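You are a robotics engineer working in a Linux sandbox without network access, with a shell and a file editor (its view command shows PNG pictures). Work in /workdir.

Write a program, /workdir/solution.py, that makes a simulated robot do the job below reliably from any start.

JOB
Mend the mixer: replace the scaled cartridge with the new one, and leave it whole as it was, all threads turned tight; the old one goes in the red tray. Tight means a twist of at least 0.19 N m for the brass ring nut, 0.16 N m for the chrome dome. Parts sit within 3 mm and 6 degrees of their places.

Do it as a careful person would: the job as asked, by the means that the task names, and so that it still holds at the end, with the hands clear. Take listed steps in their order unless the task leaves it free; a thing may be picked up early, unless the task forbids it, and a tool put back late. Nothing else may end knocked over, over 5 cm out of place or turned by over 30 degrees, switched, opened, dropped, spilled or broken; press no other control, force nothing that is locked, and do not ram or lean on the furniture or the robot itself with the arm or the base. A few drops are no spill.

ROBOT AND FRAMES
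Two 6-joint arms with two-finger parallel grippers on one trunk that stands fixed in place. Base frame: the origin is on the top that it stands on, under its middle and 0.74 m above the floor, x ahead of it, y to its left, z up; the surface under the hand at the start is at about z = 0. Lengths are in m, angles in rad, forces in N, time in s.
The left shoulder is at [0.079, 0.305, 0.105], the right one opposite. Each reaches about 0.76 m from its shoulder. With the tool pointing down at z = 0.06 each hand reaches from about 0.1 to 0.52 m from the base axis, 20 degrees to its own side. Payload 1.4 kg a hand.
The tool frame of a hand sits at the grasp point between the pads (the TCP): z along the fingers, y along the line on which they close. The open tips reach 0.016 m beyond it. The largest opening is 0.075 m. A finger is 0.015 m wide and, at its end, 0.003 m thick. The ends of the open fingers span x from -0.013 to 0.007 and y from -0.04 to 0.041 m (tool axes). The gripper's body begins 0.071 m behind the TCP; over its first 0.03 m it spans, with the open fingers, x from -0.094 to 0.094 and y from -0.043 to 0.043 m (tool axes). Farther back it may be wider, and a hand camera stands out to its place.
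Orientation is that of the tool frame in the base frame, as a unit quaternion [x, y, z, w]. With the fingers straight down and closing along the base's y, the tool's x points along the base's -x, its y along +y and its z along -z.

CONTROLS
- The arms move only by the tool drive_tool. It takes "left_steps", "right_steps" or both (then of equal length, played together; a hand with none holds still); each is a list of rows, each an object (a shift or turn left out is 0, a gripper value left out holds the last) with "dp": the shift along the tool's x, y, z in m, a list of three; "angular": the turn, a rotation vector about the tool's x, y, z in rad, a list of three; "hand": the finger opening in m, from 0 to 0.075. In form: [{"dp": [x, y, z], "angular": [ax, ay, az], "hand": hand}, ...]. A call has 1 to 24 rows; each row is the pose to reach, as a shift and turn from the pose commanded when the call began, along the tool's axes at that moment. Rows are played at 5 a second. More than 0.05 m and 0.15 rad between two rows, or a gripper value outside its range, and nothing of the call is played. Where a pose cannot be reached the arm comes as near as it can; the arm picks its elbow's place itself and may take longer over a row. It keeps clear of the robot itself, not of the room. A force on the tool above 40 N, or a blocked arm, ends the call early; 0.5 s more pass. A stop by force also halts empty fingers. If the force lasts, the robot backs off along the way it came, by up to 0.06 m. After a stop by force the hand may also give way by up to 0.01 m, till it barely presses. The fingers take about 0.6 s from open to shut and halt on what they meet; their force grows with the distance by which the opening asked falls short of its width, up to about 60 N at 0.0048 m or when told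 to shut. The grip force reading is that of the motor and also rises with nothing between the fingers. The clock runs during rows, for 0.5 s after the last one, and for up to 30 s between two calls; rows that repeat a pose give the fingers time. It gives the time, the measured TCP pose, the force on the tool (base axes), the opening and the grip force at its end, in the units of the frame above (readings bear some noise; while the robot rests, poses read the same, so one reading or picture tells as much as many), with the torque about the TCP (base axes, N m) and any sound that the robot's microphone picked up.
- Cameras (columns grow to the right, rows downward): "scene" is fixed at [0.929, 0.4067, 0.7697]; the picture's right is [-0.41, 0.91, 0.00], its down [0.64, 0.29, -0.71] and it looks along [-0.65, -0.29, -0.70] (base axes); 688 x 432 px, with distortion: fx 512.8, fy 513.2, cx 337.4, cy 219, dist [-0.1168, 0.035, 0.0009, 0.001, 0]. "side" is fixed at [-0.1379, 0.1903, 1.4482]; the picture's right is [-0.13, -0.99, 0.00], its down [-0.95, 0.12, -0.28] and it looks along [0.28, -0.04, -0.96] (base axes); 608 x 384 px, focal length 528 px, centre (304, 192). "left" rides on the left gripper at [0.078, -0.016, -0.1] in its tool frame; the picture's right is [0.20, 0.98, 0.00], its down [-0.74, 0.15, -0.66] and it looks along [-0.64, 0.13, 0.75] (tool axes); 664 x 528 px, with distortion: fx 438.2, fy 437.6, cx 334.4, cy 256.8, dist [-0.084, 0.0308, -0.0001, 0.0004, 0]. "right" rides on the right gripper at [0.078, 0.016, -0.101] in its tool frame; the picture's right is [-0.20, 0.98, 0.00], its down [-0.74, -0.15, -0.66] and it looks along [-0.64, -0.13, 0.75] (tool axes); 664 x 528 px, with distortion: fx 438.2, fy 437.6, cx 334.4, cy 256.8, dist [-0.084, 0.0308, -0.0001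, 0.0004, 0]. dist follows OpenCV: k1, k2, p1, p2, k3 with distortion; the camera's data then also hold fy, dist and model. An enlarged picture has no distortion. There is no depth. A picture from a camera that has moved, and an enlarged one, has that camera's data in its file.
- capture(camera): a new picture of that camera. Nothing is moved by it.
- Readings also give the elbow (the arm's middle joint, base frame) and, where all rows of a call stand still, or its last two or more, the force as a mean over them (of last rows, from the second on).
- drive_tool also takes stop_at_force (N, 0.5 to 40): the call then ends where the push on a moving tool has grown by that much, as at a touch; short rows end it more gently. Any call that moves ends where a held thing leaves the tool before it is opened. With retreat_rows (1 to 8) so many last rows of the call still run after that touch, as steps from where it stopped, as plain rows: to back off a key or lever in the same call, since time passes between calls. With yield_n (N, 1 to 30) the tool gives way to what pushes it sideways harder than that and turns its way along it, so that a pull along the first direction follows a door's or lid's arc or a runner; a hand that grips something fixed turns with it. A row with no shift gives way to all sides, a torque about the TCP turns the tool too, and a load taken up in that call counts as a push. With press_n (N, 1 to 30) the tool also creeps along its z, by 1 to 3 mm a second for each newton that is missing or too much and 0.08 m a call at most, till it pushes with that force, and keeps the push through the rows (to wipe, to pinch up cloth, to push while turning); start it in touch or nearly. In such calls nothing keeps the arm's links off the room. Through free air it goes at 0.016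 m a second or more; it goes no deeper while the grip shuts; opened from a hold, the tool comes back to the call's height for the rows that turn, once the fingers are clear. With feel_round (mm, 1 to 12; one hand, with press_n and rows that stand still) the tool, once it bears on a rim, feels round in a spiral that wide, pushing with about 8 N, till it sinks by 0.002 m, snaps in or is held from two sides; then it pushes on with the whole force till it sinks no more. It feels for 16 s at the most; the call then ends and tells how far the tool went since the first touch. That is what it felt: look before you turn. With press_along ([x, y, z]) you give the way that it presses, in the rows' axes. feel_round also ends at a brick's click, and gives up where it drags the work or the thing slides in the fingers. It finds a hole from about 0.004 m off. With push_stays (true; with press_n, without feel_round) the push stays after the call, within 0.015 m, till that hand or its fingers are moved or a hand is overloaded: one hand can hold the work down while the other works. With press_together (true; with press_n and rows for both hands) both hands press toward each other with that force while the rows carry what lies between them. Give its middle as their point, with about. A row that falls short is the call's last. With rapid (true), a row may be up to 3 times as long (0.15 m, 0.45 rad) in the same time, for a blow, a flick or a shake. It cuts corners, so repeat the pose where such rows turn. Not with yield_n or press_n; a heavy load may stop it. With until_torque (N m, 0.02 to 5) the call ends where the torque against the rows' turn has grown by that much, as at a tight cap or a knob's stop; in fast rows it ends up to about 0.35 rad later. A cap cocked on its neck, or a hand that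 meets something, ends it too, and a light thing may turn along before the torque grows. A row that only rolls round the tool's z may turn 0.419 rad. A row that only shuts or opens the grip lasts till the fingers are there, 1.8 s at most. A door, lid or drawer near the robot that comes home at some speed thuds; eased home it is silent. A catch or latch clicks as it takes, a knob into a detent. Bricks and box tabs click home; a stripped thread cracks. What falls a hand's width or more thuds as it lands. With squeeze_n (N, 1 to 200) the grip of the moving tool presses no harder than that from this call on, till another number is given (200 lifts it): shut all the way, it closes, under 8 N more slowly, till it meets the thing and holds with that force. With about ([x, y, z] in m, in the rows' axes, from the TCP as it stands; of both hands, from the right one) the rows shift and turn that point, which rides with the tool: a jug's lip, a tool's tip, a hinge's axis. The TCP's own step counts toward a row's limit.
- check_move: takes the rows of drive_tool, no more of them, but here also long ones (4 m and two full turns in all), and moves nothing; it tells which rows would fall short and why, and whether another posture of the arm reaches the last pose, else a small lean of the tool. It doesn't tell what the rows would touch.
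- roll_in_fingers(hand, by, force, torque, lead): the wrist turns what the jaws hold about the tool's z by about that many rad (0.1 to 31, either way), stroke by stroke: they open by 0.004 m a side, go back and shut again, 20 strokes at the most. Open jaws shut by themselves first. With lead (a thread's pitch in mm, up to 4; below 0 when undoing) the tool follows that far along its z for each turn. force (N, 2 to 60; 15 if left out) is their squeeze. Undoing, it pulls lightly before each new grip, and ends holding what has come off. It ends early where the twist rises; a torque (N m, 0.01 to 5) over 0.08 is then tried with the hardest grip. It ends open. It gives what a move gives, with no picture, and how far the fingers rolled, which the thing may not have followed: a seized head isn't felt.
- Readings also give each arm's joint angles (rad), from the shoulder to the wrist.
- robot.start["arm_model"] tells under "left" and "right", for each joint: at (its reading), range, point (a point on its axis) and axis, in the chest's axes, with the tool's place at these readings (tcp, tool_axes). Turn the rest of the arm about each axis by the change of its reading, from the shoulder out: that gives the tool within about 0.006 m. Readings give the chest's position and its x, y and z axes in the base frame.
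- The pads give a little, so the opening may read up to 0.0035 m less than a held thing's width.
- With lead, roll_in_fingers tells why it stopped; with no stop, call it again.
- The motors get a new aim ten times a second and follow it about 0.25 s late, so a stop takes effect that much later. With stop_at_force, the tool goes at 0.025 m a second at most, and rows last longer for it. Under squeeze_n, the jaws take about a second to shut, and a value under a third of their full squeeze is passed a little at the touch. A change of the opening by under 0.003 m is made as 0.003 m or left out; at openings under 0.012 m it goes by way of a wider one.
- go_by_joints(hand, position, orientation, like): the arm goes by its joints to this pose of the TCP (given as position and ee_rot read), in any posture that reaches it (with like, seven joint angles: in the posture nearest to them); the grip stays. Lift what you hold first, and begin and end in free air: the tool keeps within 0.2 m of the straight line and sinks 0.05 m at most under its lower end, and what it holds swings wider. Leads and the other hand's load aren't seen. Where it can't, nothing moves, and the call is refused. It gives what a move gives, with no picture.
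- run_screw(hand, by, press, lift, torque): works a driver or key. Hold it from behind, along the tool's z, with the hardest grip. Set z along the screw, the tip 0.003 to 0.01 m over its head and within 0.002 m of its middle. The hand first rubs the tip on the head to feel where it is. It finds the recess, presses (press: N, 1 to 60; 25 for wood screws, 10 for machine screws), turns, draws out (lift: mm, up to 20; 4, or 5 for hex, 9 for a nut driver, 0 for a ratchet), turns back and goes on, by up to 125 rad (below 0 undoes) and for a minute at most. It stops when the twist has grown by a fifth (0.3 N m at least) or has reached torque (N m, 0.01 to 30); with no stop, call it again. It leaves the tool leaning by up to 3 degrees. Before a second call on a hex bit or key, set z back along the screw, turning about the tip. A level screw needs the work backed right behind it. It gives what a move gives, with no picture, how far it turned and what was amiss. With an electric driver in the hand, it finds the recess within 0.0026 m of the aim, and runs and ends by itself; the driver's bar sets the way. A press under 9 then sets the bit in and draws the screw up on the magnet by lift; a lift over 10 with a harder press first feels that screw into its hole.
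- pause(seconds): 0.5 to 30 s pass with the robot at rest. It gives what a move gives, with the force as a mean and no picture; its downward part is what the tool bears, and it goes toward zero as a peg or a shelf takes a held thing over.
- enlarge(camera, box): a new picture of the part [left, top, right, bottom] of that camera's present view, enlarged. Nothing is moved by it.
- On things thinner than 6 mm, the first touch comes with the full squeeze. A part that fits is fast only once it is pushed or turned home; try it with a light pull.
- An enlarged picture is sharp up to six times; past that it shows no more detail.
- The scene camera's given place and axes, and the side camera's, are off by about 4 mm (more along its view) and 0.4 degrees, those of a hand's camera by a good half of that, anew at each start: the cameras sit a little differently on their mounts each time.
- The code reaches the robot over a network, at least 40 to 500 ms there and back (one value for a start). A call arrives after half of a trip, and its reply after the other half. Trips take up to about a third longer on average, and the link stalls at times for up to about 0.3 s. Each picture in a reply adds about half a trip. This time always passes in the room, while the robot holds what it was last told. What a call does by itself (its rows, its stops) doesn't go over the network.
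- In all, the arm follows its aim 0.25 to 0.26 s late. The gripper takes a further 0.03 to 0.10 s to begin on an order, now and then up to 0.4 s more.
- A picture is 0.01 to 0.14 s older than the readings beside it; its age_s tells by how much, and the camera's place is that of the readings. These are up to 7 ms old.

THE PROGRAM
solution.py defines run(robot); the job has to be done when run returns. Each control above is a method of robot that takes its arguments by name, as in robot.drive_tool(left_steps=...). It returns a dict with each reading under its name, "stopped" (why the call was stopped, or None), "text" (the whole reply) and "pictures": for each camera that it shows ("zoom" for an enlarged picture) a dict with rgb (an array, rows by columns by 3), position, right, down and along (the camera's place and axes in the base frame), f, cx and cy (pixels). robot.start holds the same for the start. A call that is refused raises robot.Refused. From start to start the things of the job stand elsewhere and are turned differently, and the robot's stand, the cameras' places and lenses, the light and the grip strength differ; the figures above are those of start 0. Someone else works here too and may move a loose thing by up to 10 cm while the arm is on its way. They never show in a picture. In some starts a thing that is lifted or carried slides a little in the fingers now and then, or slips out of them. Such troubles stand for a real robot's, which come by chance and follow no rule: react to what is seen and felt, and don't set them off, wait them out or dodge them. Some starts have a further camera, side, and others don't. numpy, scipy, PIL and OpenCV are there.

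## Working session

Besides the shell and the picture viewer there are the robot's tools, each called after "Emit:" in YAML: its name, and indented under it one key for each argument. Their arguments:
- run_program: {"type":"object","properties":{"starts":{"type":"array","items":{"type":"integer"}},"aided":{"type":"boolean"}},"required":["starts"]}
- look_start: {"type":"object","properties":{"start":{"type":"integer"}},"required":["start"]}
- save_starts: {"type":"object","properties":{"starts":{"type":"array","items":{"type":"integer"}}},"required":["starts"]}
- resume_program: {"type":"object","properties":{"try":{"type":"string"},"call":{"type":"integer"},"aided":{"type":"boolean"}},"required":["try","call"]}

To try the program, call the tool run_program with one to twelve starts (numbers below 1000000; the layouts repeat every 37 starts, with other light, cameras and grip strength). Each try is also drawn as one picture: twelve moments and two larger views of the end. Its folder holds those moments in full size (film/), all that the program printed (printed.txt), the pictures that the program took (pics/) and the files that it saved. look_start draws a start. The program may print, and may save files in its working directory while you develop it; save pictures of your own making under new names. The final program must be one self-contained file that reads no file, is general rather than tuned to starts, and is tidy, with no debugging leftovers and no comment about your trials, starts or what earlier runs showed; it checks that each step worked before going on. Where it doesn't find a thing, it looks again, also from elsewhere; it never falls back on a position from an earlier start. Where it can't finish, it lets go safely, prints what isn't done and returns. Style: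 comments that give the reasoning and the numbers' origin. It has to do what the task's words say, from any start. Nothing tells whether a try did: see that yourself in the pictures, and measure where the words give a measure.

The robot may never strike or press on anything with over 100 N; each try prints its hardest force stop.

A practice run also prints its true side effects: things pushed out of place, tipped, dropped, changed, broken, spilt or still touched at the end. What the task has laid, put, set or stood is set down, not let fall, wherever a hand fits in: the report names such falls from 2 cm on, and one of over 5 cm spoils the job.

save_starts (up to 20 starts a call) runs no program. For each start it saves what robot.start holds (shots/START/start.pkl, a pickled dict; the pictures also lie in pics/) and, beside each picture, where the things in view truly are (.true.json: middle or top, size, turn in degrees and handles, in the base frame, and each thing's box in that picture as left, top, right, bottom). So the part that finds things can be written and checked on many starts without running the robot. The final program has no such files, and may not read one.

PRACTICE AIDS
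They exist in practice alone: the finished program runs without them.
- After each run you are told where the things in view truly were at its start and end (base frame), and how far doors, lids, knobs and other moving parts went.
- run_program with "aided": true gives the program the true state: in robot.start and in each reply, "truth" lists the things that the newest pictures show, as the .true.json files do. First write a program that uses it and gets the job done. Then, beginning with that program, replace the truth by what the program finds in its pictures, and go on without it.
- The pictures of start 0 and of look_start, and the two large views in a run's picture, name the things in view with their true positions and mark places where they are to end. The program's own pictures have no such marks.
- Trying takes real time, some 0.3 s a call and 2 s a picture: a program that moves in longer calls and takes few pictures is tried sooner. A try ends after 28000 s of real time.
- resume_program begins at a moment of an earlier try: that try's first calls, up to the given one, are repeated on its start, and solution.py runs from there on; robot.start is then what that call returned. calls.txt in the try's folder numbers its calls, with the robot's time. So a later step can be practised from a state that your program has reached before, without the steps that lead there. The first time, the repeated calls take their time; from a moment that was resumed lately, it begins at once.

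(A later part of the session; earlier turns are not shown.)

```bash
cd /workdir && ls && wc -l src/*.py && grep -n "is self.lever\|is self.dome\|is self.nut\|is self.old\|is self.new\|is not self\." src/*.py
```

```text
build.py
c1.py
c2.py
c3.py
dev
dev_common.py
dev_tail.py
lib1.py
lib2.py
m.png
m2.png
mk.py
mock.py
mont.py
old
pics
runs
shots
solution.py
src
start0
t1.py
tab.py
vis.py
x12.pkl
x13.pkl
x14.pkl
   740 src/p1_base.py
    57 src/p2_views.py
   194 src/p3_calib.py
   222 src/p4_parts.py
   604 src/p5_bench.py
   843 src/p6_job.py
  2660 total
src/p5_bench.py:154:        return [thing for thing in every if thing.pose and thing is not self.held
src/p5_bench.py:173:        askew = self.held is self.lever and self.grip.R[2, 2] > -0.7
src/p5_bench.py:453:        if part is self.lever:
src/p5_bench.py:469:        if part.pose and part is not self.lost:
src/p5_bench.py:488:                part.keyed = part is not self.new
src/p5_bench.py:495:            if part is not self.lever:
src/p5_bench.py:512:        if part is self.lever:
src/p5_bench.py:528:        if abs(pose.R[2, 2]) > 0.9 and part is not self.lever:
src/p5_bench.py:567:                            0.03 * (self.held is self.lever) * np.r_[still, guess.R[:, 2]]])
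src/p6_job.py:130:        if part is self.lever:
src/p6_job.py:192:        if part is self.lever:
src/p6_job.py:211:        if part is self.lever:
src/p6_job.py:227:        tilts = (0.3, 0.6, 0.75) if self.held is self.lever else (math.pi / 2, math.pi / 2 + 0.1)
src/p6_job.py:365:        if part is self.lever and needs_dragging(self.grip) and self.drag_upright():
src/p6_job.py:695:        if part is self.old:
src/p6_job.py:712:        bottom = 95.0 if part is self.new else RESTS[part.kind] - 2
src/p6_job.py:723:            if part is self.new and short < 17 * MM and not yaw:
src/p6_job.py:734:        if part is self.new and short > 12 * MM:
src/p6_job.py:762:        if part is self.lever and not arm.snapped:
src/p6_job.py:767:        if part is self.lever:
src/p6_job.py:781:            if part is self.new:
```

```bash
cd /workdir && cat src/p6*.py
```

```text
# ---------------------------------------------------------------------------- the job

# The threads: their pitch, the turns from start to seat, and the twist asked for, in N m.
LEAD = 1.5 * MM
TURNS = {'nut': 3.0, 'dome': 1.5}
TIGHT = {'nut': 0.19, 'dome': 0.16}
STROKE = 1.6            # how far the hand turns to each side of the arm's bearing; its stop is at 2.1
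RUNNING = 40            # the squeeze for a loose thread, in N: light enough to let the part centre
# How far up its axis a toppled part is gripped, in mm: where its bulk is.
WAIST = {'cartridge': 16.0, 'nut': 5.0, 'dome': 4.0, 'lever': 11.0}
# Where a part is tried in turn if it does not go on, in mm.  The pictures place it to about
# 1.3 mm along x and 0.7 mm along y, and the parts' lead-ins take up about 2 mm.
FEELING = [(0, 0), (2, 0), (-2, 0), (0, 2), (0, -2), (4, 1), (-4, -1), (3, -2), (-3, 2)]


def hold(point, yaw, lean):
    """The tool pose that has the pads on a point."""
    tool = pointing_down(point, yaw, lean)
    return tool.shifted(-tool.R @ PAD)


def upright_hold(part, yaw, lean, higher):
    """The hold on an upright part that takes the finger tips as low as they may go, or higher."""
    tips_below_pads = (TIP - PAD[2]) * math.cos(lean) + 6.5 * MM * abs(math.sin(lean))
    return part.pose @ hold((part.tips + higher + tips_below_pads) * UP, yaw - part.pose.yaw, lean)


def slant(grip):
    """How far a hand on the lever has come round from its top, over the back of its cap."""
    return wrap(math.atan2(grip.R[0, 2], -grip.R[2, 2]) - math.pi / 2) + math.pi / 2


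def needs_dragging(grip):
    """Whether a lever so held can be righted by its handle's tip, but not by the wrist alone."""
    least = 1.0 if grip.R[1, 1] > 0 else 0.7        # the wrist leans farther one way than the other
    return not (is_endwise(grip) or by_handle(grip)) and least < slant(grip) < 2.75


def best_of(options, merit):
    """The best option, by a merit of up to 1; the longer the search, the less will do."""
    best = 0.0, None
    for tried, option in enumerate(options):
        best = max(best, (merit(option), option), key=lambda entry: entry[0])
        if best[0] >= max(0.95 - tried / 200, 0.01):
            break
    return best[1]


class Job(Bench):
    """Takes the mixer apart and puts it together again."""

    def __init__(self, arm):
        super().__init__(arm)
        self.steps = [(self.remove, part) for part in (self.lever, self.dome, self.nut, self.old)]
        self.steps += [(self.fit, part) for part in (self.new, self.nut, self.dome, self.lever)]
        self.surveyed = False
        self.held_width = 0.0       # the opening when the fingers last shut on something
        self.failed = []            # holds that came to nothing

    # ------------------------------------------------------------------------ getting about

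    def travel(self, tool):
        """Up, across and down again to a pose in free air."""
        self.rise()
        q = self.arm.joints_for(self.aloft(tool))
        if q is None:
            raise Mishap('a place is out of reach')
        self.arm.swing(q)
        self.arm.move(tool)

    def leeway(self, tool, opening, obstacles):
        """How well a pose suits the arm: 1 with room to spare all round, 0 or less if not at all.

        Room to spare is 12 mm, thrice the arm's error, and 0.25 rad in each joint.
        """
        arm, board = self.arm, self.board.pose
        q = arm.joints_for(tool)
        if q is None or arm.kin.room(q).min() < arm.SPARE - 0.01:
            return -1.0
        hand = Thing('hand', arm.hand(opening), tool)
        points = tool(hand.shape.probes)
        # The fingers may come close to the surface; the rest of the hand should not.
        heights = points[:, 2] - self.level(points) + 10 * MM * (hand.shape.probes[:, 2] > -45 * MM)
        clearance = min(heights.min(), arm.clearance(q, tool, hand.shape) - 6 * MM,
                        *[hand.distance(thing) for thing in obstacles])
        # Nothing is known of what stands behind the board, so the hand rather keeps out of there.
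        away = board.R[:, 1] * np.sign((board.p - self.foot) @ board.R[:, 1])
        beyond = ((points - board.p) @ away).max() - BOARD_SIZE[1] / 2
        return min(1.0, clearance / (12 * MM), np.delete(arm.kin.room(q), arm.PITCH).min() / 0.25,
                   np.interp(beyond, [0.02, 0.1], [1, 0.1]))

    def way_up(self, tool):
        """Poses along the way from a hold up to where the hand can swing."""
        hover = self.arm.leaned(tool.raised(HOVER))
        aloft = self.aloft(hover)
        return [tool, tool.toward(hover, 0.5),
                *[self.arm.leaned(hover.toward(aloft, k / 3)) for k in range(4)]]

    def access(self, tool, part, opening=None):
        """The least leeway on the way down to a hold on a part."""
        obstacles = self.things(*([self.mixer, *self.mounted] if part in self.mounted else [part]))
        opening = opening or part.opening(self.grip if part is self.held else part.pose.inv() @ tool)
        leeway = self.leeway(tool, opening, obstacles)
        if leeway <= 0:
            return leeway
        return min(leeway, *[self.leeway(pose, opening, obstacles) for pose in self.way_up(tool)[1:]])

    def is_allowed(self, tool):
        """Near the foot or the trunk, the controller has the last word on where the hand may go."""
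        far = min(gap(tool.p, self.foot), gap(tool.p, TRUNK)) > 0.22
        return far or self.arm.allows(*self.way_up(tool)[::-1])

    # ------------------------------------------------------------------------ choosing grips

    def holds(self, part):
        """The ways to grip a part where it is, the better ones first.

        A lean of 0.35 rad is what the wrist needs to take a part up over the mixer's top.
        """
        bearing = self.arm.bearing(part.pose.p)
        sides = {'lever': [0, math.pi], 'cartridge': QUARTERS}.get(part.kind, CIRCLE)
        yaws = sorted(part.pose.yaw + np.array(sides), key=lambda yaw: abs(wrap(yaw - bearing)))
        if part.upright:
            return [upright_hold(part, yaw, lean, higher) for higher in (0, 4 * MM)
                    for lean in (0.35, 0.5, 0.2, 0, -0.2) for yaw in yaws]
        axis = part.pose.R[:, 2]
        waist = part.pose(WAIST[part.kind] * MM * UP)
        if part is self.lever:
            return self.cap_holds(part, waist)
        if axis[2] < -0.8:
            return [hold(waist, yaw, lean) for lean in (0.85, 0.35, 0, -0.3) for yaw in yaws]
        # In a tight spot the hand may come askew and tilted; the pads then square the part up.
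        lengthwise = math.atan2(-axis[1], -axis[0])
        return [hold(waist, lengthwise + end + askew, lean).turned(tilt * axis, waist)
                for askew in (0, 0.25, -0.25, 0.42, -0.42) for tilt in (0, 0.28, -0.28)
                for lean in (0, 0.38, -0.3) for end in (0, math.pi)]

    def cap_holds(self, lever, waist):
        """Holds on a toppled lever: across its cap or, if it lies on its side, on the cap's faces."""
        across = lever.pose.R[:, 1]
        if abs(across[2]) > 0.7:
            across, waist = lever.pose.R[:, 2], lever.pose(lever.centre * 0.83) + 8 * MM * UP
        tools = []
        for lean in (0.35, 0, 0.6, -0.25, -0.5, 0.85):
            for y in (across, -across):
                yaw = math.atan2(-y[0], y[1])
                tool = hold(waist, yaw, lean).turned(math.asin(y[2]) * heading(yaw), waist)
                hand = self.arm.hand(lever.width_at(lever.pose.inv() @ tool) + 8 * MM)
                if Thing('hand', hand, tool).distance(lever) > 1 * MM:
                    tools.append(tool)
        return tools

    def handle_holds(self, lever):
        """Holds across the lever's handle, for when its cap lies in a corner."""
        if abs(lever.pose.R[2, 1]) >= 0.4:
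            return []
        point = lever.pose([38 * MM, 0, 22 * MM])
        point[2] = max(point[2], self.level_at(point) + 11 * MM)
        return [hold(point, lever.pose.yaw + end, lean)
                for lean in (0.35, 0, -0.25) for end in (0, math.pi)]

    def home(self, part, grip):
        """Where a part so gripped would sit in the mixer; a round one is turned to suit the arm."""
        seat = self.seat(part)
        if part.threaded:
            yaw = (seat @ grip @ pointing_down((0, 0, 0), 0).inv()).yaw
            seat = seat.turned((self.arm.bearing(seat.p) - yaw) * UP)
        return seat

    def entry(self, part, grip):
        """The tool pose that holds a part upright, just above all that is on the mixer."""
        seat = self.home(part, grip)
        top = max(thing.heights[1] for thing in [self.mixer, *self.mounted] if thing is not part)
        return seat.raised(top + 6 * MM - seat.p[2]) @ grip

    def suits_mixer(self, part, grip):
        """Whether a part can be fitted, or taken off, with this grip."""
        arm, home = self.arm, self.home(part, grip) @ grip
        hand = Thing('hand', arm.hand(part.width), home)
        below = [thing for thing in [self.mixer, *self.mounted] if thing is not part]
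        return (grip.R[2, 2] < -0.8 and part.width_at(grip) == part.width
                and min(arm.room(self.entry(part, grip)), arm.room(home)) > arm.SPARE
                and all(hand.distance(thing) > 0 for thing in below))

    def useful_holds(self, part):
        """The holds that get a part into the mixer, or turn it a quarter of the way to upright."""
        axis, inward = part.pose.R[:, 2], part.pose.inv()
        if part.upright:
            return (tool for tool in self.holds(part) if self.suits_mixer(part, inward @ tool))
        if part is self.lever:
            return (tool for tool in self.holds(part) if slant(inward @ tool) < 2.75)
        if axis[2] < -0.8:
            return (tool for tool in self.holds(part) if tool.R[2, 2] > -0.7)
        # Slanting by 45 degrees from its top end, a grip suits both ways of resting.
        point, lean = (53 * MM, 0.8) if part.kind == 'cartridge' else (14 * MM, 0.87)
        return iter([hold(part.pose(point * UP), math.atan2(-axis[1], -axis[0]), lean)])

    def best_hold(self, part):
        """The hold to take on a part, or None; one of less use only if it is far easier to get at."""
        def merit(tool):
            access = self.access(tool, part)
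            if any(np.all(np.less(tool.offset(other), (10 * MM, 0.1))) for other in self.failed):
                access /= 100
            return access if access > 0 and self.is_allowed(tool) else 0.0

        if part in self.mounted:
            return best_of(self.useful_holds(part), merit) or best_of(self.holds(part), merit)
        choices = [self.useful_holds(part), self.holds(part)]
        if part is self.lever:
            choices.append(self.handle_holds(part))
        best, least = None, 0.0
        for tools in choices:
            if least < 0.5 and (tool := best_of(tools, merit)) and merit(tool) > least:
                best, least = tool, 2 * merit(tool)
        return best

    def attitude(self):
        """How the held part is best set down: as near upright as the hand can follow it.

        From 0.16 rad off it settles by itself; the squat lever does so from 0.9 rad.
        """
        grip, hand = self.grip, self.arm.hand(self.arm.width)
        bulk = hand.corners[hand.corners[:, 2] < -45 * MM]
        axis = grip.R[:, 0] if is_endwise(grip) else grip.R[:, 1]
        tilts = (0.3, 0.6, 0.75) if self.held is self.lever else (math.pi / 2, math.pi / 2 + 0.1)
        for tilt in (0, 0.08, 0.16, *tilts, math.pi):
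            pose = min((self.held.rested(turn(way * tilt * axis)) for way in (1, -1)),
                       key=lambda pose: (pose @ grip).R[2, 2])
            if (pose @ grip)(bulk)[:, 2].min() > 7 * MM:
                break
        return pose

    def turns_at(self, spot):
        """Poses for the held part at a spot, those first that are easiest on the wrist."""
        attitude = self.attitude()
        poses = [standing(spot, yaw) @ attitude for yaw in CIRCLE]
        return sorted(poses, key=lambda pose: -self.arm.room(pose @ self.grip))

    def spots(self, avoid=()):
        """Free places on the board; first those with room, near the mixer and at an easy reach."""
        length, width = np.array(BOARD_SIZE) / 2 - 40 * MM
        cells = self.board.pose(grid(np.linspace(-length, length, 19), np.linspace(-width, width, 7),
                                     [BOARD_TOP]))
        taken = np.vstack([*[thing.pose(thing.shape.probes) for thing in self.things()], *avoid])
        room = np.linalg.norm((cells[:, None] - taken)[..., :2], axis=2).min(1)
        cost = [0.5 * gap(cell, self.mixer.pose.p) + abs(gap(cell, self.foot) - 0.27) for cell in cells]
        order = np.argsort(cost - 3 * np.minimum(room, 0.08))
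        return cells[order][room[order] > 45 * MM]

    def parking(self, avoid):
        """A free pose on the board for the held part, from which it can be taken on with ease."""
        part = self.held

        def merit(pose):
            there = copy.copy(part)
            there.pose = pose
            room = self.room_for(part, pose) / (45 * MM)
            if room < 0.4 or (now := self.access(pose @ self.grip, part)) <= 0:
                return 0.0
            later = islice(self.useful_holds(there), 1 if there.upright else 4)
            return min(room, now, max([0.05, *[self.access(tool, there) for tool in later]]))

        pose = best_of((pose for spot in self.spots(avoid) for pose in self.turns_at(spot)[:14]), merit)
        if pose is None:
            raise GiveUp(f'there is no free place for the {part.name}')
        return pose

    # ------------------------------------------------------------------------ picking and placing

    def close_on(self, part, width, squeeze=FULL):
        """Shut the fingers; the pads give a little, so the opening may read up to 3.5 mm low."""
        if abs(self.arm.fingers(0, squeeze) - width) >= 4 * MM:
            raise Mishap(f'the fingers missed the {part.name}')
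        self.held_width = self.arm.width

    def take(self, part, grip):
        """Note a part as held.  The pads have centred it, and turned its axis into their plane."""
        pose = grip.inv()
        if not is_endwise(grip):
            axis, pad = pose.R[:, 2], pose(grip(PAD) * UP)
            pose = pose.turned(math.asin(axis[1]) * unit(np.cross([0, 1, 0], axis)), pad)
            pose = pose.shifted([0, -pad[1], 0])
        self.held, self.grip, self.lost = part, pose.inv(), None
        if part in self.mounted:
            self.mounted.remove(part)

    def mount(self, part):
        """Note a part as being on the mixer."""
        self.mounted.append(part)
        part.pose, self.lost = self.seat(part), None

    def holding(self):
        """Whether the part is still between the fingers, which shut on when it slips out."""
        return self.held is not None and self.arm.width > self.held_width - 5 * MM

    def check_holding(self):
< truncated lines 299-508 >
..., as `round_axis` counts it."""
        x = self.arm.pose.R[:, 0]
        return wrap(math.atan2(-x[1], -x[0]) - self.arm.bearing(self.mixer.pose.p))

    def stroke(self, part, bottom, start, end, **options):
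        """Turn the hand about the mixer's axis, following the thread; returns the yaw reached.

        The wrist's own roll would not do, as its axis is some degrees off the thread's.
        """
        def path(share):
            turned = share * (end - start)
            return self.round_axis(part, bottom + LEAD * turned / (2 * math.pi), start + turned)

        self.arm.follow(path, (0.04, 0.135), **options)
        return self.hand_yaw()

    def regrip(self, part, bottom, yaw):
        """Open the fingers and swing them back round the part."""
        arm, start, goal = self.arm, self.hand_yaw(), self.round_axis(part, bottom, yaw)
        if arm.width < part.width + 10 * MM:
            arm.fingers(part.width + 16 * MM)

        def path(share):
            return self.round_axis(part, bottom, start + share * (yaw - start))

        arm.arrived(arm.follow(path, (0.04, 0.38), rest=2, rapid=True))     # rapid rows take 0.45 rad
        if arm.pose.offset(goal)[0] > 1.5 * MM:
            arm.settle(goal, 1.5 * MM)

    def comes_free(self):
        """Pull lightly: 6 mm of pull moves a free part that far, one still on its thread 1 mm."""
        arm = self.arm
        before, start = arm.pose.p[2], arm.goal
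        arm.push(start.raised(6 * MM))
        if arm.pose.p[2] - before > 3 * MM:
            return True
        arm.push(start, rest=1)
        return False

    def unscrew(self, part):
        """Undo a thread half a turn at a time, and end holding the part, once it has come free."""
        arm, seat, turned = self.arm, SEATS[part.kind] * MM, 0.0
        arm.move(self.round_axis(part, seat + 0.03, self.hand_yaw()))
        arm.move(self.round_axis(part, seat, self.hand_yaw()), step=0.01)
        while turned < TURNS[part.kind] + 3:
            bottom = min(seat + turned * LEAD, RESTS[part.kind] * MM)
            self.regrip(part, bottom, -STROKE)
            self.close_on(part, part.width, RUNNING if turned else FULL)
            reached = self.stroke(part, bottom + 0.5 * MM, -STROKE, STROKE)
            turned += max(reached + STROKE, 0.5) / (2 * math.pi)
            part.pose = self.mixer.pose.raised(RESTS[part.kind] * MM)
            grip = part.pose.inv() @ arm.pose
            if turned > TURNS[part.kind] and self.comes_free():
                arm.fingers(0)
                self.take(part, grip)
                return
        raise Mishap(f'the {part.name} does not come off its thread')

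    def twist(self, part, bottom):
        """Turn on in small steps with the hardest grip; returns the most twist that was felt.

        The wrist's own friction is in the reading, so it is first read with open fingers.  It grows
        under load, so the turn goes on to about twice the twist that is asked for.
        """
        arm, yaw, most = self.arm, 0.5, 0.0
        self.regrip(part, bottom, yaw + 0.3)
        self.stroke(part, bottom, yaw + 0.3, yaw, rest=2)
        idle = arm.torque[2]
        self.close_on(part, part.width)
        for _ in range(28):
            yaw -= 0.025
            arm.push(self.round_axis(part, bottom - 0.5 * MM, yaw), rest=1)
            most = max(most, arm.torque[2] - idle)
            if most > TIGHT[part.kind] + 0.17:
                break
        arm.ease()
        return most

    def screw_on(self, part):
        """Run a part that rests on its thread's start down, and tighten it.

        The hand leads the thread by 1 mm, a push of 3 N, so that it takes.  A stop on torque may be
        mere friction, so each is tried by `twist`; a thread that is tight too soon is crossed.
        """
        arm, seat, turned = self.arm, SEATS[part.kind] * MM, 0.0
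        arm.move(self.round_axis(part, RESTS[part.kind] * MM, self.hand_yaw()), step=0.005)
        while turned < TURNS[part.kind] + 3:
            bottom = max(RESTS[part.kind] * MM - turned * LEAD, seat)
            self.regrip(part, bottom, STROKE)
            self.close_on(part, part.width, RUNNING)
            reached = self.stroke(part, bottom - 1 * MM, STROKE, -STROKE, until_torque=0.22)
            turned += max(STROKE - reached, 0.5) / (2 * math.pi)
            if arm.stopped and self.twist(part, bottom) > TIGHT[part.kind] + 0.08:
                if turned < TURNS[part.kind] - 0.75:
                    raise Mishap(f'the {part.name} is tight before it is home')
                arm.fingers(part.width + 16 * MM)
                return
        raise Mishap(f'the {part.name} does not get tight')

    # ------------------------------------------------------------------------ taking apart

    def vantage(self, tool):
        """A pose above and a little beside this one, from which the most of the mixer's top shows."""
        view = View(self.arm.robot.start['pictures'][self.arm.side], self.arm)
        top, pose = Shape(lathe((23, 110), (23, 118))), self.mixer.pose
        if self.mounted:
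            top, pose = assembly(self.mounted[-1].kind), self.mounted[-1].pose

        def shown(candidate):
            view.tool = candidate
            return len(expected_edges(view, top, pose, self.load(candidate), 3)[0])

        shifts = [reach * heading(yaw) for reach in (0.015, 0.035) for yaw in CIRCLE[::3]]
        return max((self.aloft(tool.shifted(shift)) for shift in shifts), key=shown)

    def look_at_mixer(self, tool):
        """Measure the mixer and the held part from near this pose; find the mixer if it has moved."""
        for seed in range(3):
            before = self.mixer.pose
            self.travel(self.vantage(tool))
            if self.measure_mixer(self.look_at_held() if self.held else self.arm.look()):
                return
            self.rise()
            self.find_mixer(self.look_over(before.p, 0.18, 4, seed))
            tool = self.mixer.pose @ before.inv() @ tool
        raise Mishap('the mixer is not to be seen clearly')

    def pull_off(self, part, grip):
        """Grip a push-fitted part and draw it straight up."""
        arm, tool = self.arm, part.pose @ grip
        arm.move(tool.raised(0.03))
        arm.settle(tool, 1 * MM)
        self.close_on(part, part.width)
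        self.take(part, part.pose.inv() @ arm.pose)
        rise = self.entry(part, self.grip).p[2] - arm.goal.p[2]
        arm.arrived(arm.push(arm.goal.raised(rise), 4 * MM))

    def take_off(self, part):
        """Get a part off the mixer and into the hand."""
        arm, tool = self.arm, self.best_hold(part)
        if tool is None:
            raise GiveUp('the mixer stands where the hand cannot work on it')
        grip = part.pose.inv() @ tool
        self.rise()
        arm.fingers(part.opening(grip))
        self.look_at_mixer(tool)
        arm.move(self.aloft(part.pose @ grip))
        if part.threaded:
            self.unscrew(part)
            arm.move(arm.pose.raised(self.entry(part, self.grip).p[2] - arm.pose.p[2]), step=0.008)
        else:
            self.pull_off(part, grip)
        self.check_holding()

    def discard(self):
        """Set the held cartridge down in the middle of the tray, which may have been moved."""
        part, moved = self.held, True
        for seed in range(4):
            poses = self.turns_at(self.tray.pose.p + TRAY_FLOOR * UP)
            pose = best_of(poses, lambda pose: self.access(pose @ self.grip, part))
            if pose is None:
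                raise GiveUp('the tray is out of reach')
            self.travel((pose @ self.grip).raised(HOVER))
            if self.tray_stayed(self.look_at_held()) or not moved:
                self.set_down(pose)
                self.check_tray(part)
                return
            self.rise()
            before = self.tray.pose.p
            self.find_tray(self.look_over(before, 0.16, 3, seed))
            moved = gap(before, self.tray.pose.p) > 10 * MM
        raise Mishap('the tray is never where it was seen')

    def check_tray(self, part):
        """See that a part that was put in the tray has stayed in it, upright or not."""
        if not self.measure(part, self.arm.look()):
            self.lost = part
            part.pose, self.lost = next(self.sightings(part), part.pose), None
        if np.any(np.abs(self.tray.pose.inv()(part.middle)[:2]) > np.array(TRAY_SIZE) / 2 - 15 * MM):
            raise Mishap(f'the {part.name} is not in the tray')

    def remove(self, part):
        """Take a part off, or up from where it fell, and put it in the tray or aside."""
        if part in self.mounted:
            self.take_off(part)
        else:
            self.pick_up(part)
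        if part is self.old:
            self.discard()
        else:
            self.park()

    # ------------------------------------------------------------------------ putting together

    def slide_on(self, part):
        """Lower the held part onto the mixer, as far as it goes with a light push."""
        arm = self.arm
        self.look_at_mixer(self.entry(part, self.grip))
        seat = self.home(part, self.grip)
        arm.move(self.entry(part, self.grip).raised(4 * MM), step=0.015)
        arm.settle(self.entry(part, self.grip), 1 * MM)
        # Each try runs from 4 mm above where the part can catch to 2 mm past where it rests.  The
        # cartridge is aimed at 95 mm only: that is 11 mm past where its rib can catch.
        top = CATCHES[part.kind] + 4
        bottom = 95.0 if part is self.new else RESTS[part.kind] - 2
        twists = [] if part.threaded else [0.06, -0.06]
        tries = [(x, y, 0) for x, y in FEELING] + [(0, 0, yaw) for yaw in twists]
        while tries:
            x, y, yaw = tries.pop(0)
            tool = seat.turned(yaw * UP).shifted([x * MM, y * MM, 0]) @ self.grip
            arm.settle(tool.raised((top - SEATS[part.kind]) * MM))
            short = arm.press(arm.goal.raised((bottom - top) * MM), 6 * MM)
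            self.check_holding()
            if short < 7.5 * MM:
                return
            if part is self.new and short < 17 * MM and not yaw:
                tries = [(x, y, yaw) for yaw in twists]     # it is in the bore, but its rib has caught
            arm.ease()
        raise Mishap(f'the {part.name} does not go on')

    def press_home(self, part):
        """Press a push fit 13 mm past its seat: 35 N at most, and 9 mm short if it is home."""
        arm = self.arm
        home = self.home(part, self.grip) @ self.grip
        short = arm.press(arm.goal.raised(home.p[2] - arm.goal.p[2] - 13 * MM), 12 * MM, 2 * MM)
        self.check_holding()
        if part is self.new and short > 12 * MM:
            raise Mishap(f'the {part.name} does not go home')

    def thumb_down(self):
        """Press on the lever's cap with the shut finger tips, which cannot slide as a grip can."""
        arm = self.arm
        arm.move(arm.pose.raised(35 * MM), step=0.015)
        arm.fingers(0)
        cap = self.seat(self.lever)(27.5 * MM * UP)
        tool = arm.leaned(pointing_down(cap + 0.025 * UP, arm.bearing(cap), 0.3))
        tool = tool.shifted(cap - tool([3 * MM, 0, TIP]))
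        arm.settle(tool.raised(5 * MM))
        arm.press(arm.goal.raised(-22 * MM), 14 * MM, 2 * MM)
        arm.ease()

    def fit(self, part):
        """Put a part on the mixer and make it fast; one that went on badly first comes off again."""
        arm = self.arm
        if part in self.mounted:
            self.take_off(part)
        self.fetch(part)
        self.slide_on(part)
        if not part.threaded and not arm.snapped:
            self.press_home(part)
        self.let_go()
        self.mount(part)
        if part.threaded:
            self.screw_on(part)
        if part is self.lever and not arm.snapped:
            self.thumb_down()
            if not arm.snapped:
                raise Mishap('the lever does not snap home')
        arm.move(arm.pose.raised(0.03), step=0.01)
        if part is self.lever:
            # Each part is seen in its place as the next is fitted; the last needs a look of its own.
            self.look_at_mixer(arm.pose)

    # ------------------------------------------------------------------------ the whole job

    def recover(self):
        """After a mishap, get the hand empty and clear, so that the next attempt starts afresh."""
        arm, part = self.arm, self.held
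        arm.ease()
        if self.holding():
            if self.is_on_top(arm.pose.p):
                rise = max(0.0, self.entry(part, self.grip).p[2] - arm.pose.p[2])
                arm.push(arm.pose.raised(rise), 4 * MM)
            if part is self.new:
                part.keyed = False      # a misread key may be what went wrong
            self.park()
        elif part:
            part.pose, self.held, self.lost = arm.pose @ self.grip.inv(), None, part
            arm.move(arm.pose.raised(0.03), step=0.01)
        else:
            arm.fingers(min(OPEN, arm.width + 20 * MM))
        self.rise()

    def persist(self, step, *parts):
        """Carry out a step, starting it afresh after a mishap or a picture that defeats the fits.

        A part that is regripped several times may slip each time, so the limit is generous.
        """
        for attempt in range(12):
            self.attempt = attempt
            try:
                if attempt:
                    self.recover()
                step(*parts)
                return
            except GiveUp:
                raise
            except Exception as mishap:
                print(f'Trying again, because {mishap}.')
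        raise GiveUp('one step gave trouble time and again')

    def stand_down(self):
        """Leave things safe: what is held is set down, if need be just where the hand is."""
        with suppress(Exception):
            self.recover()
            return
        with suppress(Exception):
            if self.holding():
                self.arm.press(self.arm.goal.raised(-self.lowest(self.arm.pose)), 3 * MM, 5 * MM)
                self.let_go()
            self.rise()

    def mend(self):
        """Work through the steps; those that are not done stay in the list."""
        try:
            self.persist(self.survey)
            self.surveyed = True
            while self.steps:
                self.persist(*self.steps[0])
                self.steps.pop(0)
        except GiveUp as reason:
            self.stand_down()
            print(f'The {self.arm.side} arm stopped, because {reason}.')


def run(robot):
    """The left arm does the job; the right one takes over if the left cannot find the things."""
    for side in ('left', 'right'):
        job = Job(Arm(robot, side))
        job.mend()
        if job.surveyed:
            break
    if job.steps:
        print('Not done:', ', '.join(f'{step.__name__} the {part.name}' for step, part in job.steps))
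    else:
        print('The mixer is mended.')
```

```bash
cd /workdir && sed -n 295,512p src/p6*.py
```

```text
        """Whether the part is still between the fingers, which shut on when it slips out."""
        return self.held is not None and self.arm.width > self.held_width - 5 * MM

    def check_holding(self):
        if not self.holding():
            raise Mishap(f'the {self.held.name} slipped out of the fingers')

    def look_at_held(self):
        """Take a picture, and measure in it how the part lies in the fingers."""
        self.check_holding()
        view = self.arm.look()
        if not self.measure_held(view):
            raise Mishap(f'the {self.held.name} is not in the fingers as it should be')
        return view

    def let_go(self):
        part, arm = self.held, self.arm
        part.pose = arm.pose @ self.grip.inv()
        arm.ease()
        self.held = None
        arm.fingers(part.opening(self.grip))

    def pick(self, part, tool):
        """Grip a loose part and lift it; False if it is not where it was taken to be."""
        arm, grip = self.arm, part.pose.inv() @ tool
        self.failed.append(tool)
        self.rise()
        arm.fingers(part.opening(grip))
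        self.travel(tool.raised(HOVER))
        if not self.measure(part, arm.look()):
            return False
        tool = part.pose @ grip
        arm.move(tool.raised(25 * MM))
        if arm.press(arm.leaned(tool), 5 * MM, 5 * MM) > 4.5 * MM:
            arm.ease()      # a finger has come down on something
            return False
        arm.settle(tool, 1 * MM)
        try:
            self.close_on(part, part.width_at(grip))
        except Mishap:
            arm.fingers(part.opening(grip))
            return False
        grip = part.pose.inv() @ arm.pose
        if part.threaded and self.is_on_top(part.pose.p) and not self.comes_free():
            self.mount(part)
            raise Mishap(f'the {part.name} is caught on its thread')
        self.take(part, grip)
        self.failed.clear()
        arm.move(arm.pose.raised(HOVER), step=0.015)
        return True

    def set_down(self, pose, free=8 * MM):
        """Lower the held part, feeling for the surface from `free` above it on, and let go."""
        arm, part, tool = self.arm, self.held, pose @ self.grip
        arm.move(tool.raised(free), step=0.015)
        arm.press(tool.raised(-2 * MM), 3 * MM)
        self.check_holding()
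        self.let_go()
        part.pose = pose
        if pose.tilt < 0.8:     # it rights itself
            part.pose = standing([*part.middle[:2], part.heights[0]], pose.yaw)
        if is_endwise(self.grip):
            arm.move(arm.pose @ Pose([0, 0, -0.035]), step=0.01)    # one finger is under it
        arm.move(arm.pose.raised(HOVER), step=0.015)

    def park(self, avoid=()):
        """Set the held part down on a place on the board that a last look shows to be free."""
        part, taken = self.held, list(avoid)
        self.rise()
        self.check_holding()
        if part is self.lever and needs_dragging(self.grip) and self.drag_upright():
            return
        for _ in range(8):
            pose = self.parking(taken)
            spot = np.array([*pose(part.centre)[:2], BOARD_TOP])
            if self.is_allowed(pose @ self.grip):
                self.travel((pose @ self.grip).raised(HOVER))
                self.check_holding()
                view = self.arm.look()
                known = self.measure_held(view)
                clear = known and self.is_clear(view, spot)
                if clear or not known or len(taken) > 2:
                    # Unless all is as expected, the surface is felt for all the way down.
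                    self.set_down(pose, 8 * MM if clear else HOVER)
                    return
            taken.append(spot)
        raise GiveUp('the board is too crowded')

    def drag(self, end):
        """The lever's pose and the tool's, as it is righted on its way to this pose on the board.

        The hand leans till the handle hangs 0.45 rad past the vertical, and stands it on its tip.
        As the hand then sinks and backs away, the tip trails and turns the cap between the pads.
        """
        way, pad = np.sign(self.grip.R[1, 1]), self.grip(PAD)
        lean = np.clip(slant(self.grip) - 1.2, 0.35, 1.35)

        def path(share):
            pose = end @ self.lever.rested(turn([0, (1 - share) * (slant(self.grip) - lean), 0]))
            over = end(pad + [0.085 * (1 - share) ** 2, 0, 0])      # it backs away by a handle's length
            pose = pose.shifted((over - pose(pad)) * [1, 1, 0])
            yaw = end.yaw + (way < 0) * math.pi
            return pose, hold(pose(pad), yaw, way * (lean + share * (0.35 - lean)))

        return path

    def drag_upright(self):
        """Right the held lever on a free stretch of the board; False if there is none."""
        arm, lever = self.arm, self.lever

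        def merit(end):
            on_board = self.board.covers(end([[0.14, 0, 0]]), -10 * MM)[0]
            if not on_board or arm.room(self.drag(end)(0)[1]) < 0.1:
                return 0.0
            poses, tools = zip(*map(self.drag(end), np.linspace(0, 1, 5)))
            room = min(self.room_for(lever, pose) for pose in poses) / (45 * MM)
            if room <= 0.4:
                return 0.0
            return min(room, self.access(tools[0], lever), self.access(tools[-1], lever),
                       *[self.leeway(tool, lever.width, self.things()) for tool in tools])

        end = best_of((standing(spot, yaw) for spot in self.spots() for yaw in CIRCLE), merit)
        if end is None:
            return False
        self.travel(self.drag(end)(0)[1].raised(HOVER))
        self.look_at_held()
        path = self.drag(end)
        arm.move(path(0)[1].raised(8 * MM), step=0.015)
        arm.push(path(0)[1], rest=1)
        self.close_on(lever, lever.width, 15)       # enough to carry it, yet it can turn
        arm.arrived(arm.follow(lambda share: path(share)[1], (0.006, 0.05)))
        self.grip = end.inv() @ path(1)[1]
        self.set_down(end, 0.0)
        return True

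    def inspect(self, part, yaws, side=None):
        """An enlarged picture of an upright cartridge, with the hand turned to one of these yaws.

        If a side is given, the camera looks past it, along the tangent.  None if there is no room.
        """
        arm = self.arm
        for yaw in sorted(yaws, key=lambda yaw: abs(wrap(yaw - arm.bearing(part.pose.p)))):
            tool = arm.leaned(pointing_down(part.pose.p + 0.02 * heading(yaw) + 0.115 * UP, yaw))
            if side is not None:
                beside = ((tool @ arm.mount).p - part.pose.p) @ heading(side)
                tool = tool.shifted((17.5 * MM - beside) * heading(side))
            if self.access(tool, part, OPEN) > 0:
                self.travel(tool)
                return arm.look(part.pose(45 * MM * UP), 40 * MM)
        return None

    def read_key(self, part):
        """Find how a standing cartridge is turned; False if it is no longer where it was.

        The rib is square to the stem, and seen side-on it widens the outline from 17.5 to 19.5 mm.
        If too few sides can be seen, the cartridge stays unkeyed and will be set down elsewhere.
        """
        self.rise()
        self.arm.fingers(OPEN)
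        view = self.inspect(part, CIRCLE)
        if view is None:
            return True
        if not self.measure(part, view):
            return False
        self.measure_stem(part, view)
        bearing, possible = self.arm.bearing(part.pose.p), []
        for side in sorted(part.pose.yaw + QUARTERS, key=lambda side: -abs(math.sin(side - bearing))):
            view = self.inspect(part, [side - math.pi / 2, side + math.pi / 2], side)
            if view is None:
                possible.append(side)
                continue
            if not self.measure(part, view):
                return False
            self.measure_stem(part, view)
            if flank(view, part.pose.p, side) > 18.5:
                possible = [side]
                break
        if len(possible) == 1:
            # The rib is a quarter turn from the cartridge's +x.
            quarters = round(wrap(possible[0] - part.pose.yaw) / (math.pi / 2)) - 1
            part.pose, part.keyed = part.pose.turned(quarters * math.pi / 2 * UP), True
        return True

    def pick_up(self, part):
        """Get a loose part into the hand from wherever it is, with the most useful grip there is."""
        for pose in self.sightings(part):
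            part.pose = pose
            if not part.keyed and part.upright and self.rests(part) and not self.read_key(part):
                continue
            tool = self.best_hold(part)
            if tool and self.pick(part, tool):
                return
        raise GiveUp(f'the {part.name} is nowhere to be found where the hand can get at it')

    def fetch(self, part):
        """Get a part into the hand with a grip that suits the mixer, setting it down between grips."""
        for grips in range(9):
            if not self.held:
                self.pick_up(part)
            if part.keyed and self.suits_mixer(part, self.grip):
                return
            # Four grips should do, however it lay; after that the place is suspect, and is changed.
            self.park([part.middle] if grips > 2 else [])
        raise GiveUp(f'the {part.name} cannot be got into the hand the right way')

    # ------------------------------------------------------------------------ threads

    def round_axis(self, part, bottom, yaw):
        """The upright hold on a threaded part whose bottom is at this height on the mixer."""
        axis = self.mixer.pose.p
        return pointing_down(axis + (bottom + part.tips + TIP) * UP, self.arm.bearing(axis) + yaw)

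    def hand_yaw(self):
        """How far the hand is turned, as `round_axis` counts it."""
        x = self.arm.pose.R[:, 0]
        return wrap(math.atan2(-x[1], -x[0]) - self.arm.bearing(self.mixer.pose.p))

    def stroke(self, part, bottom, start, end, **options):
```

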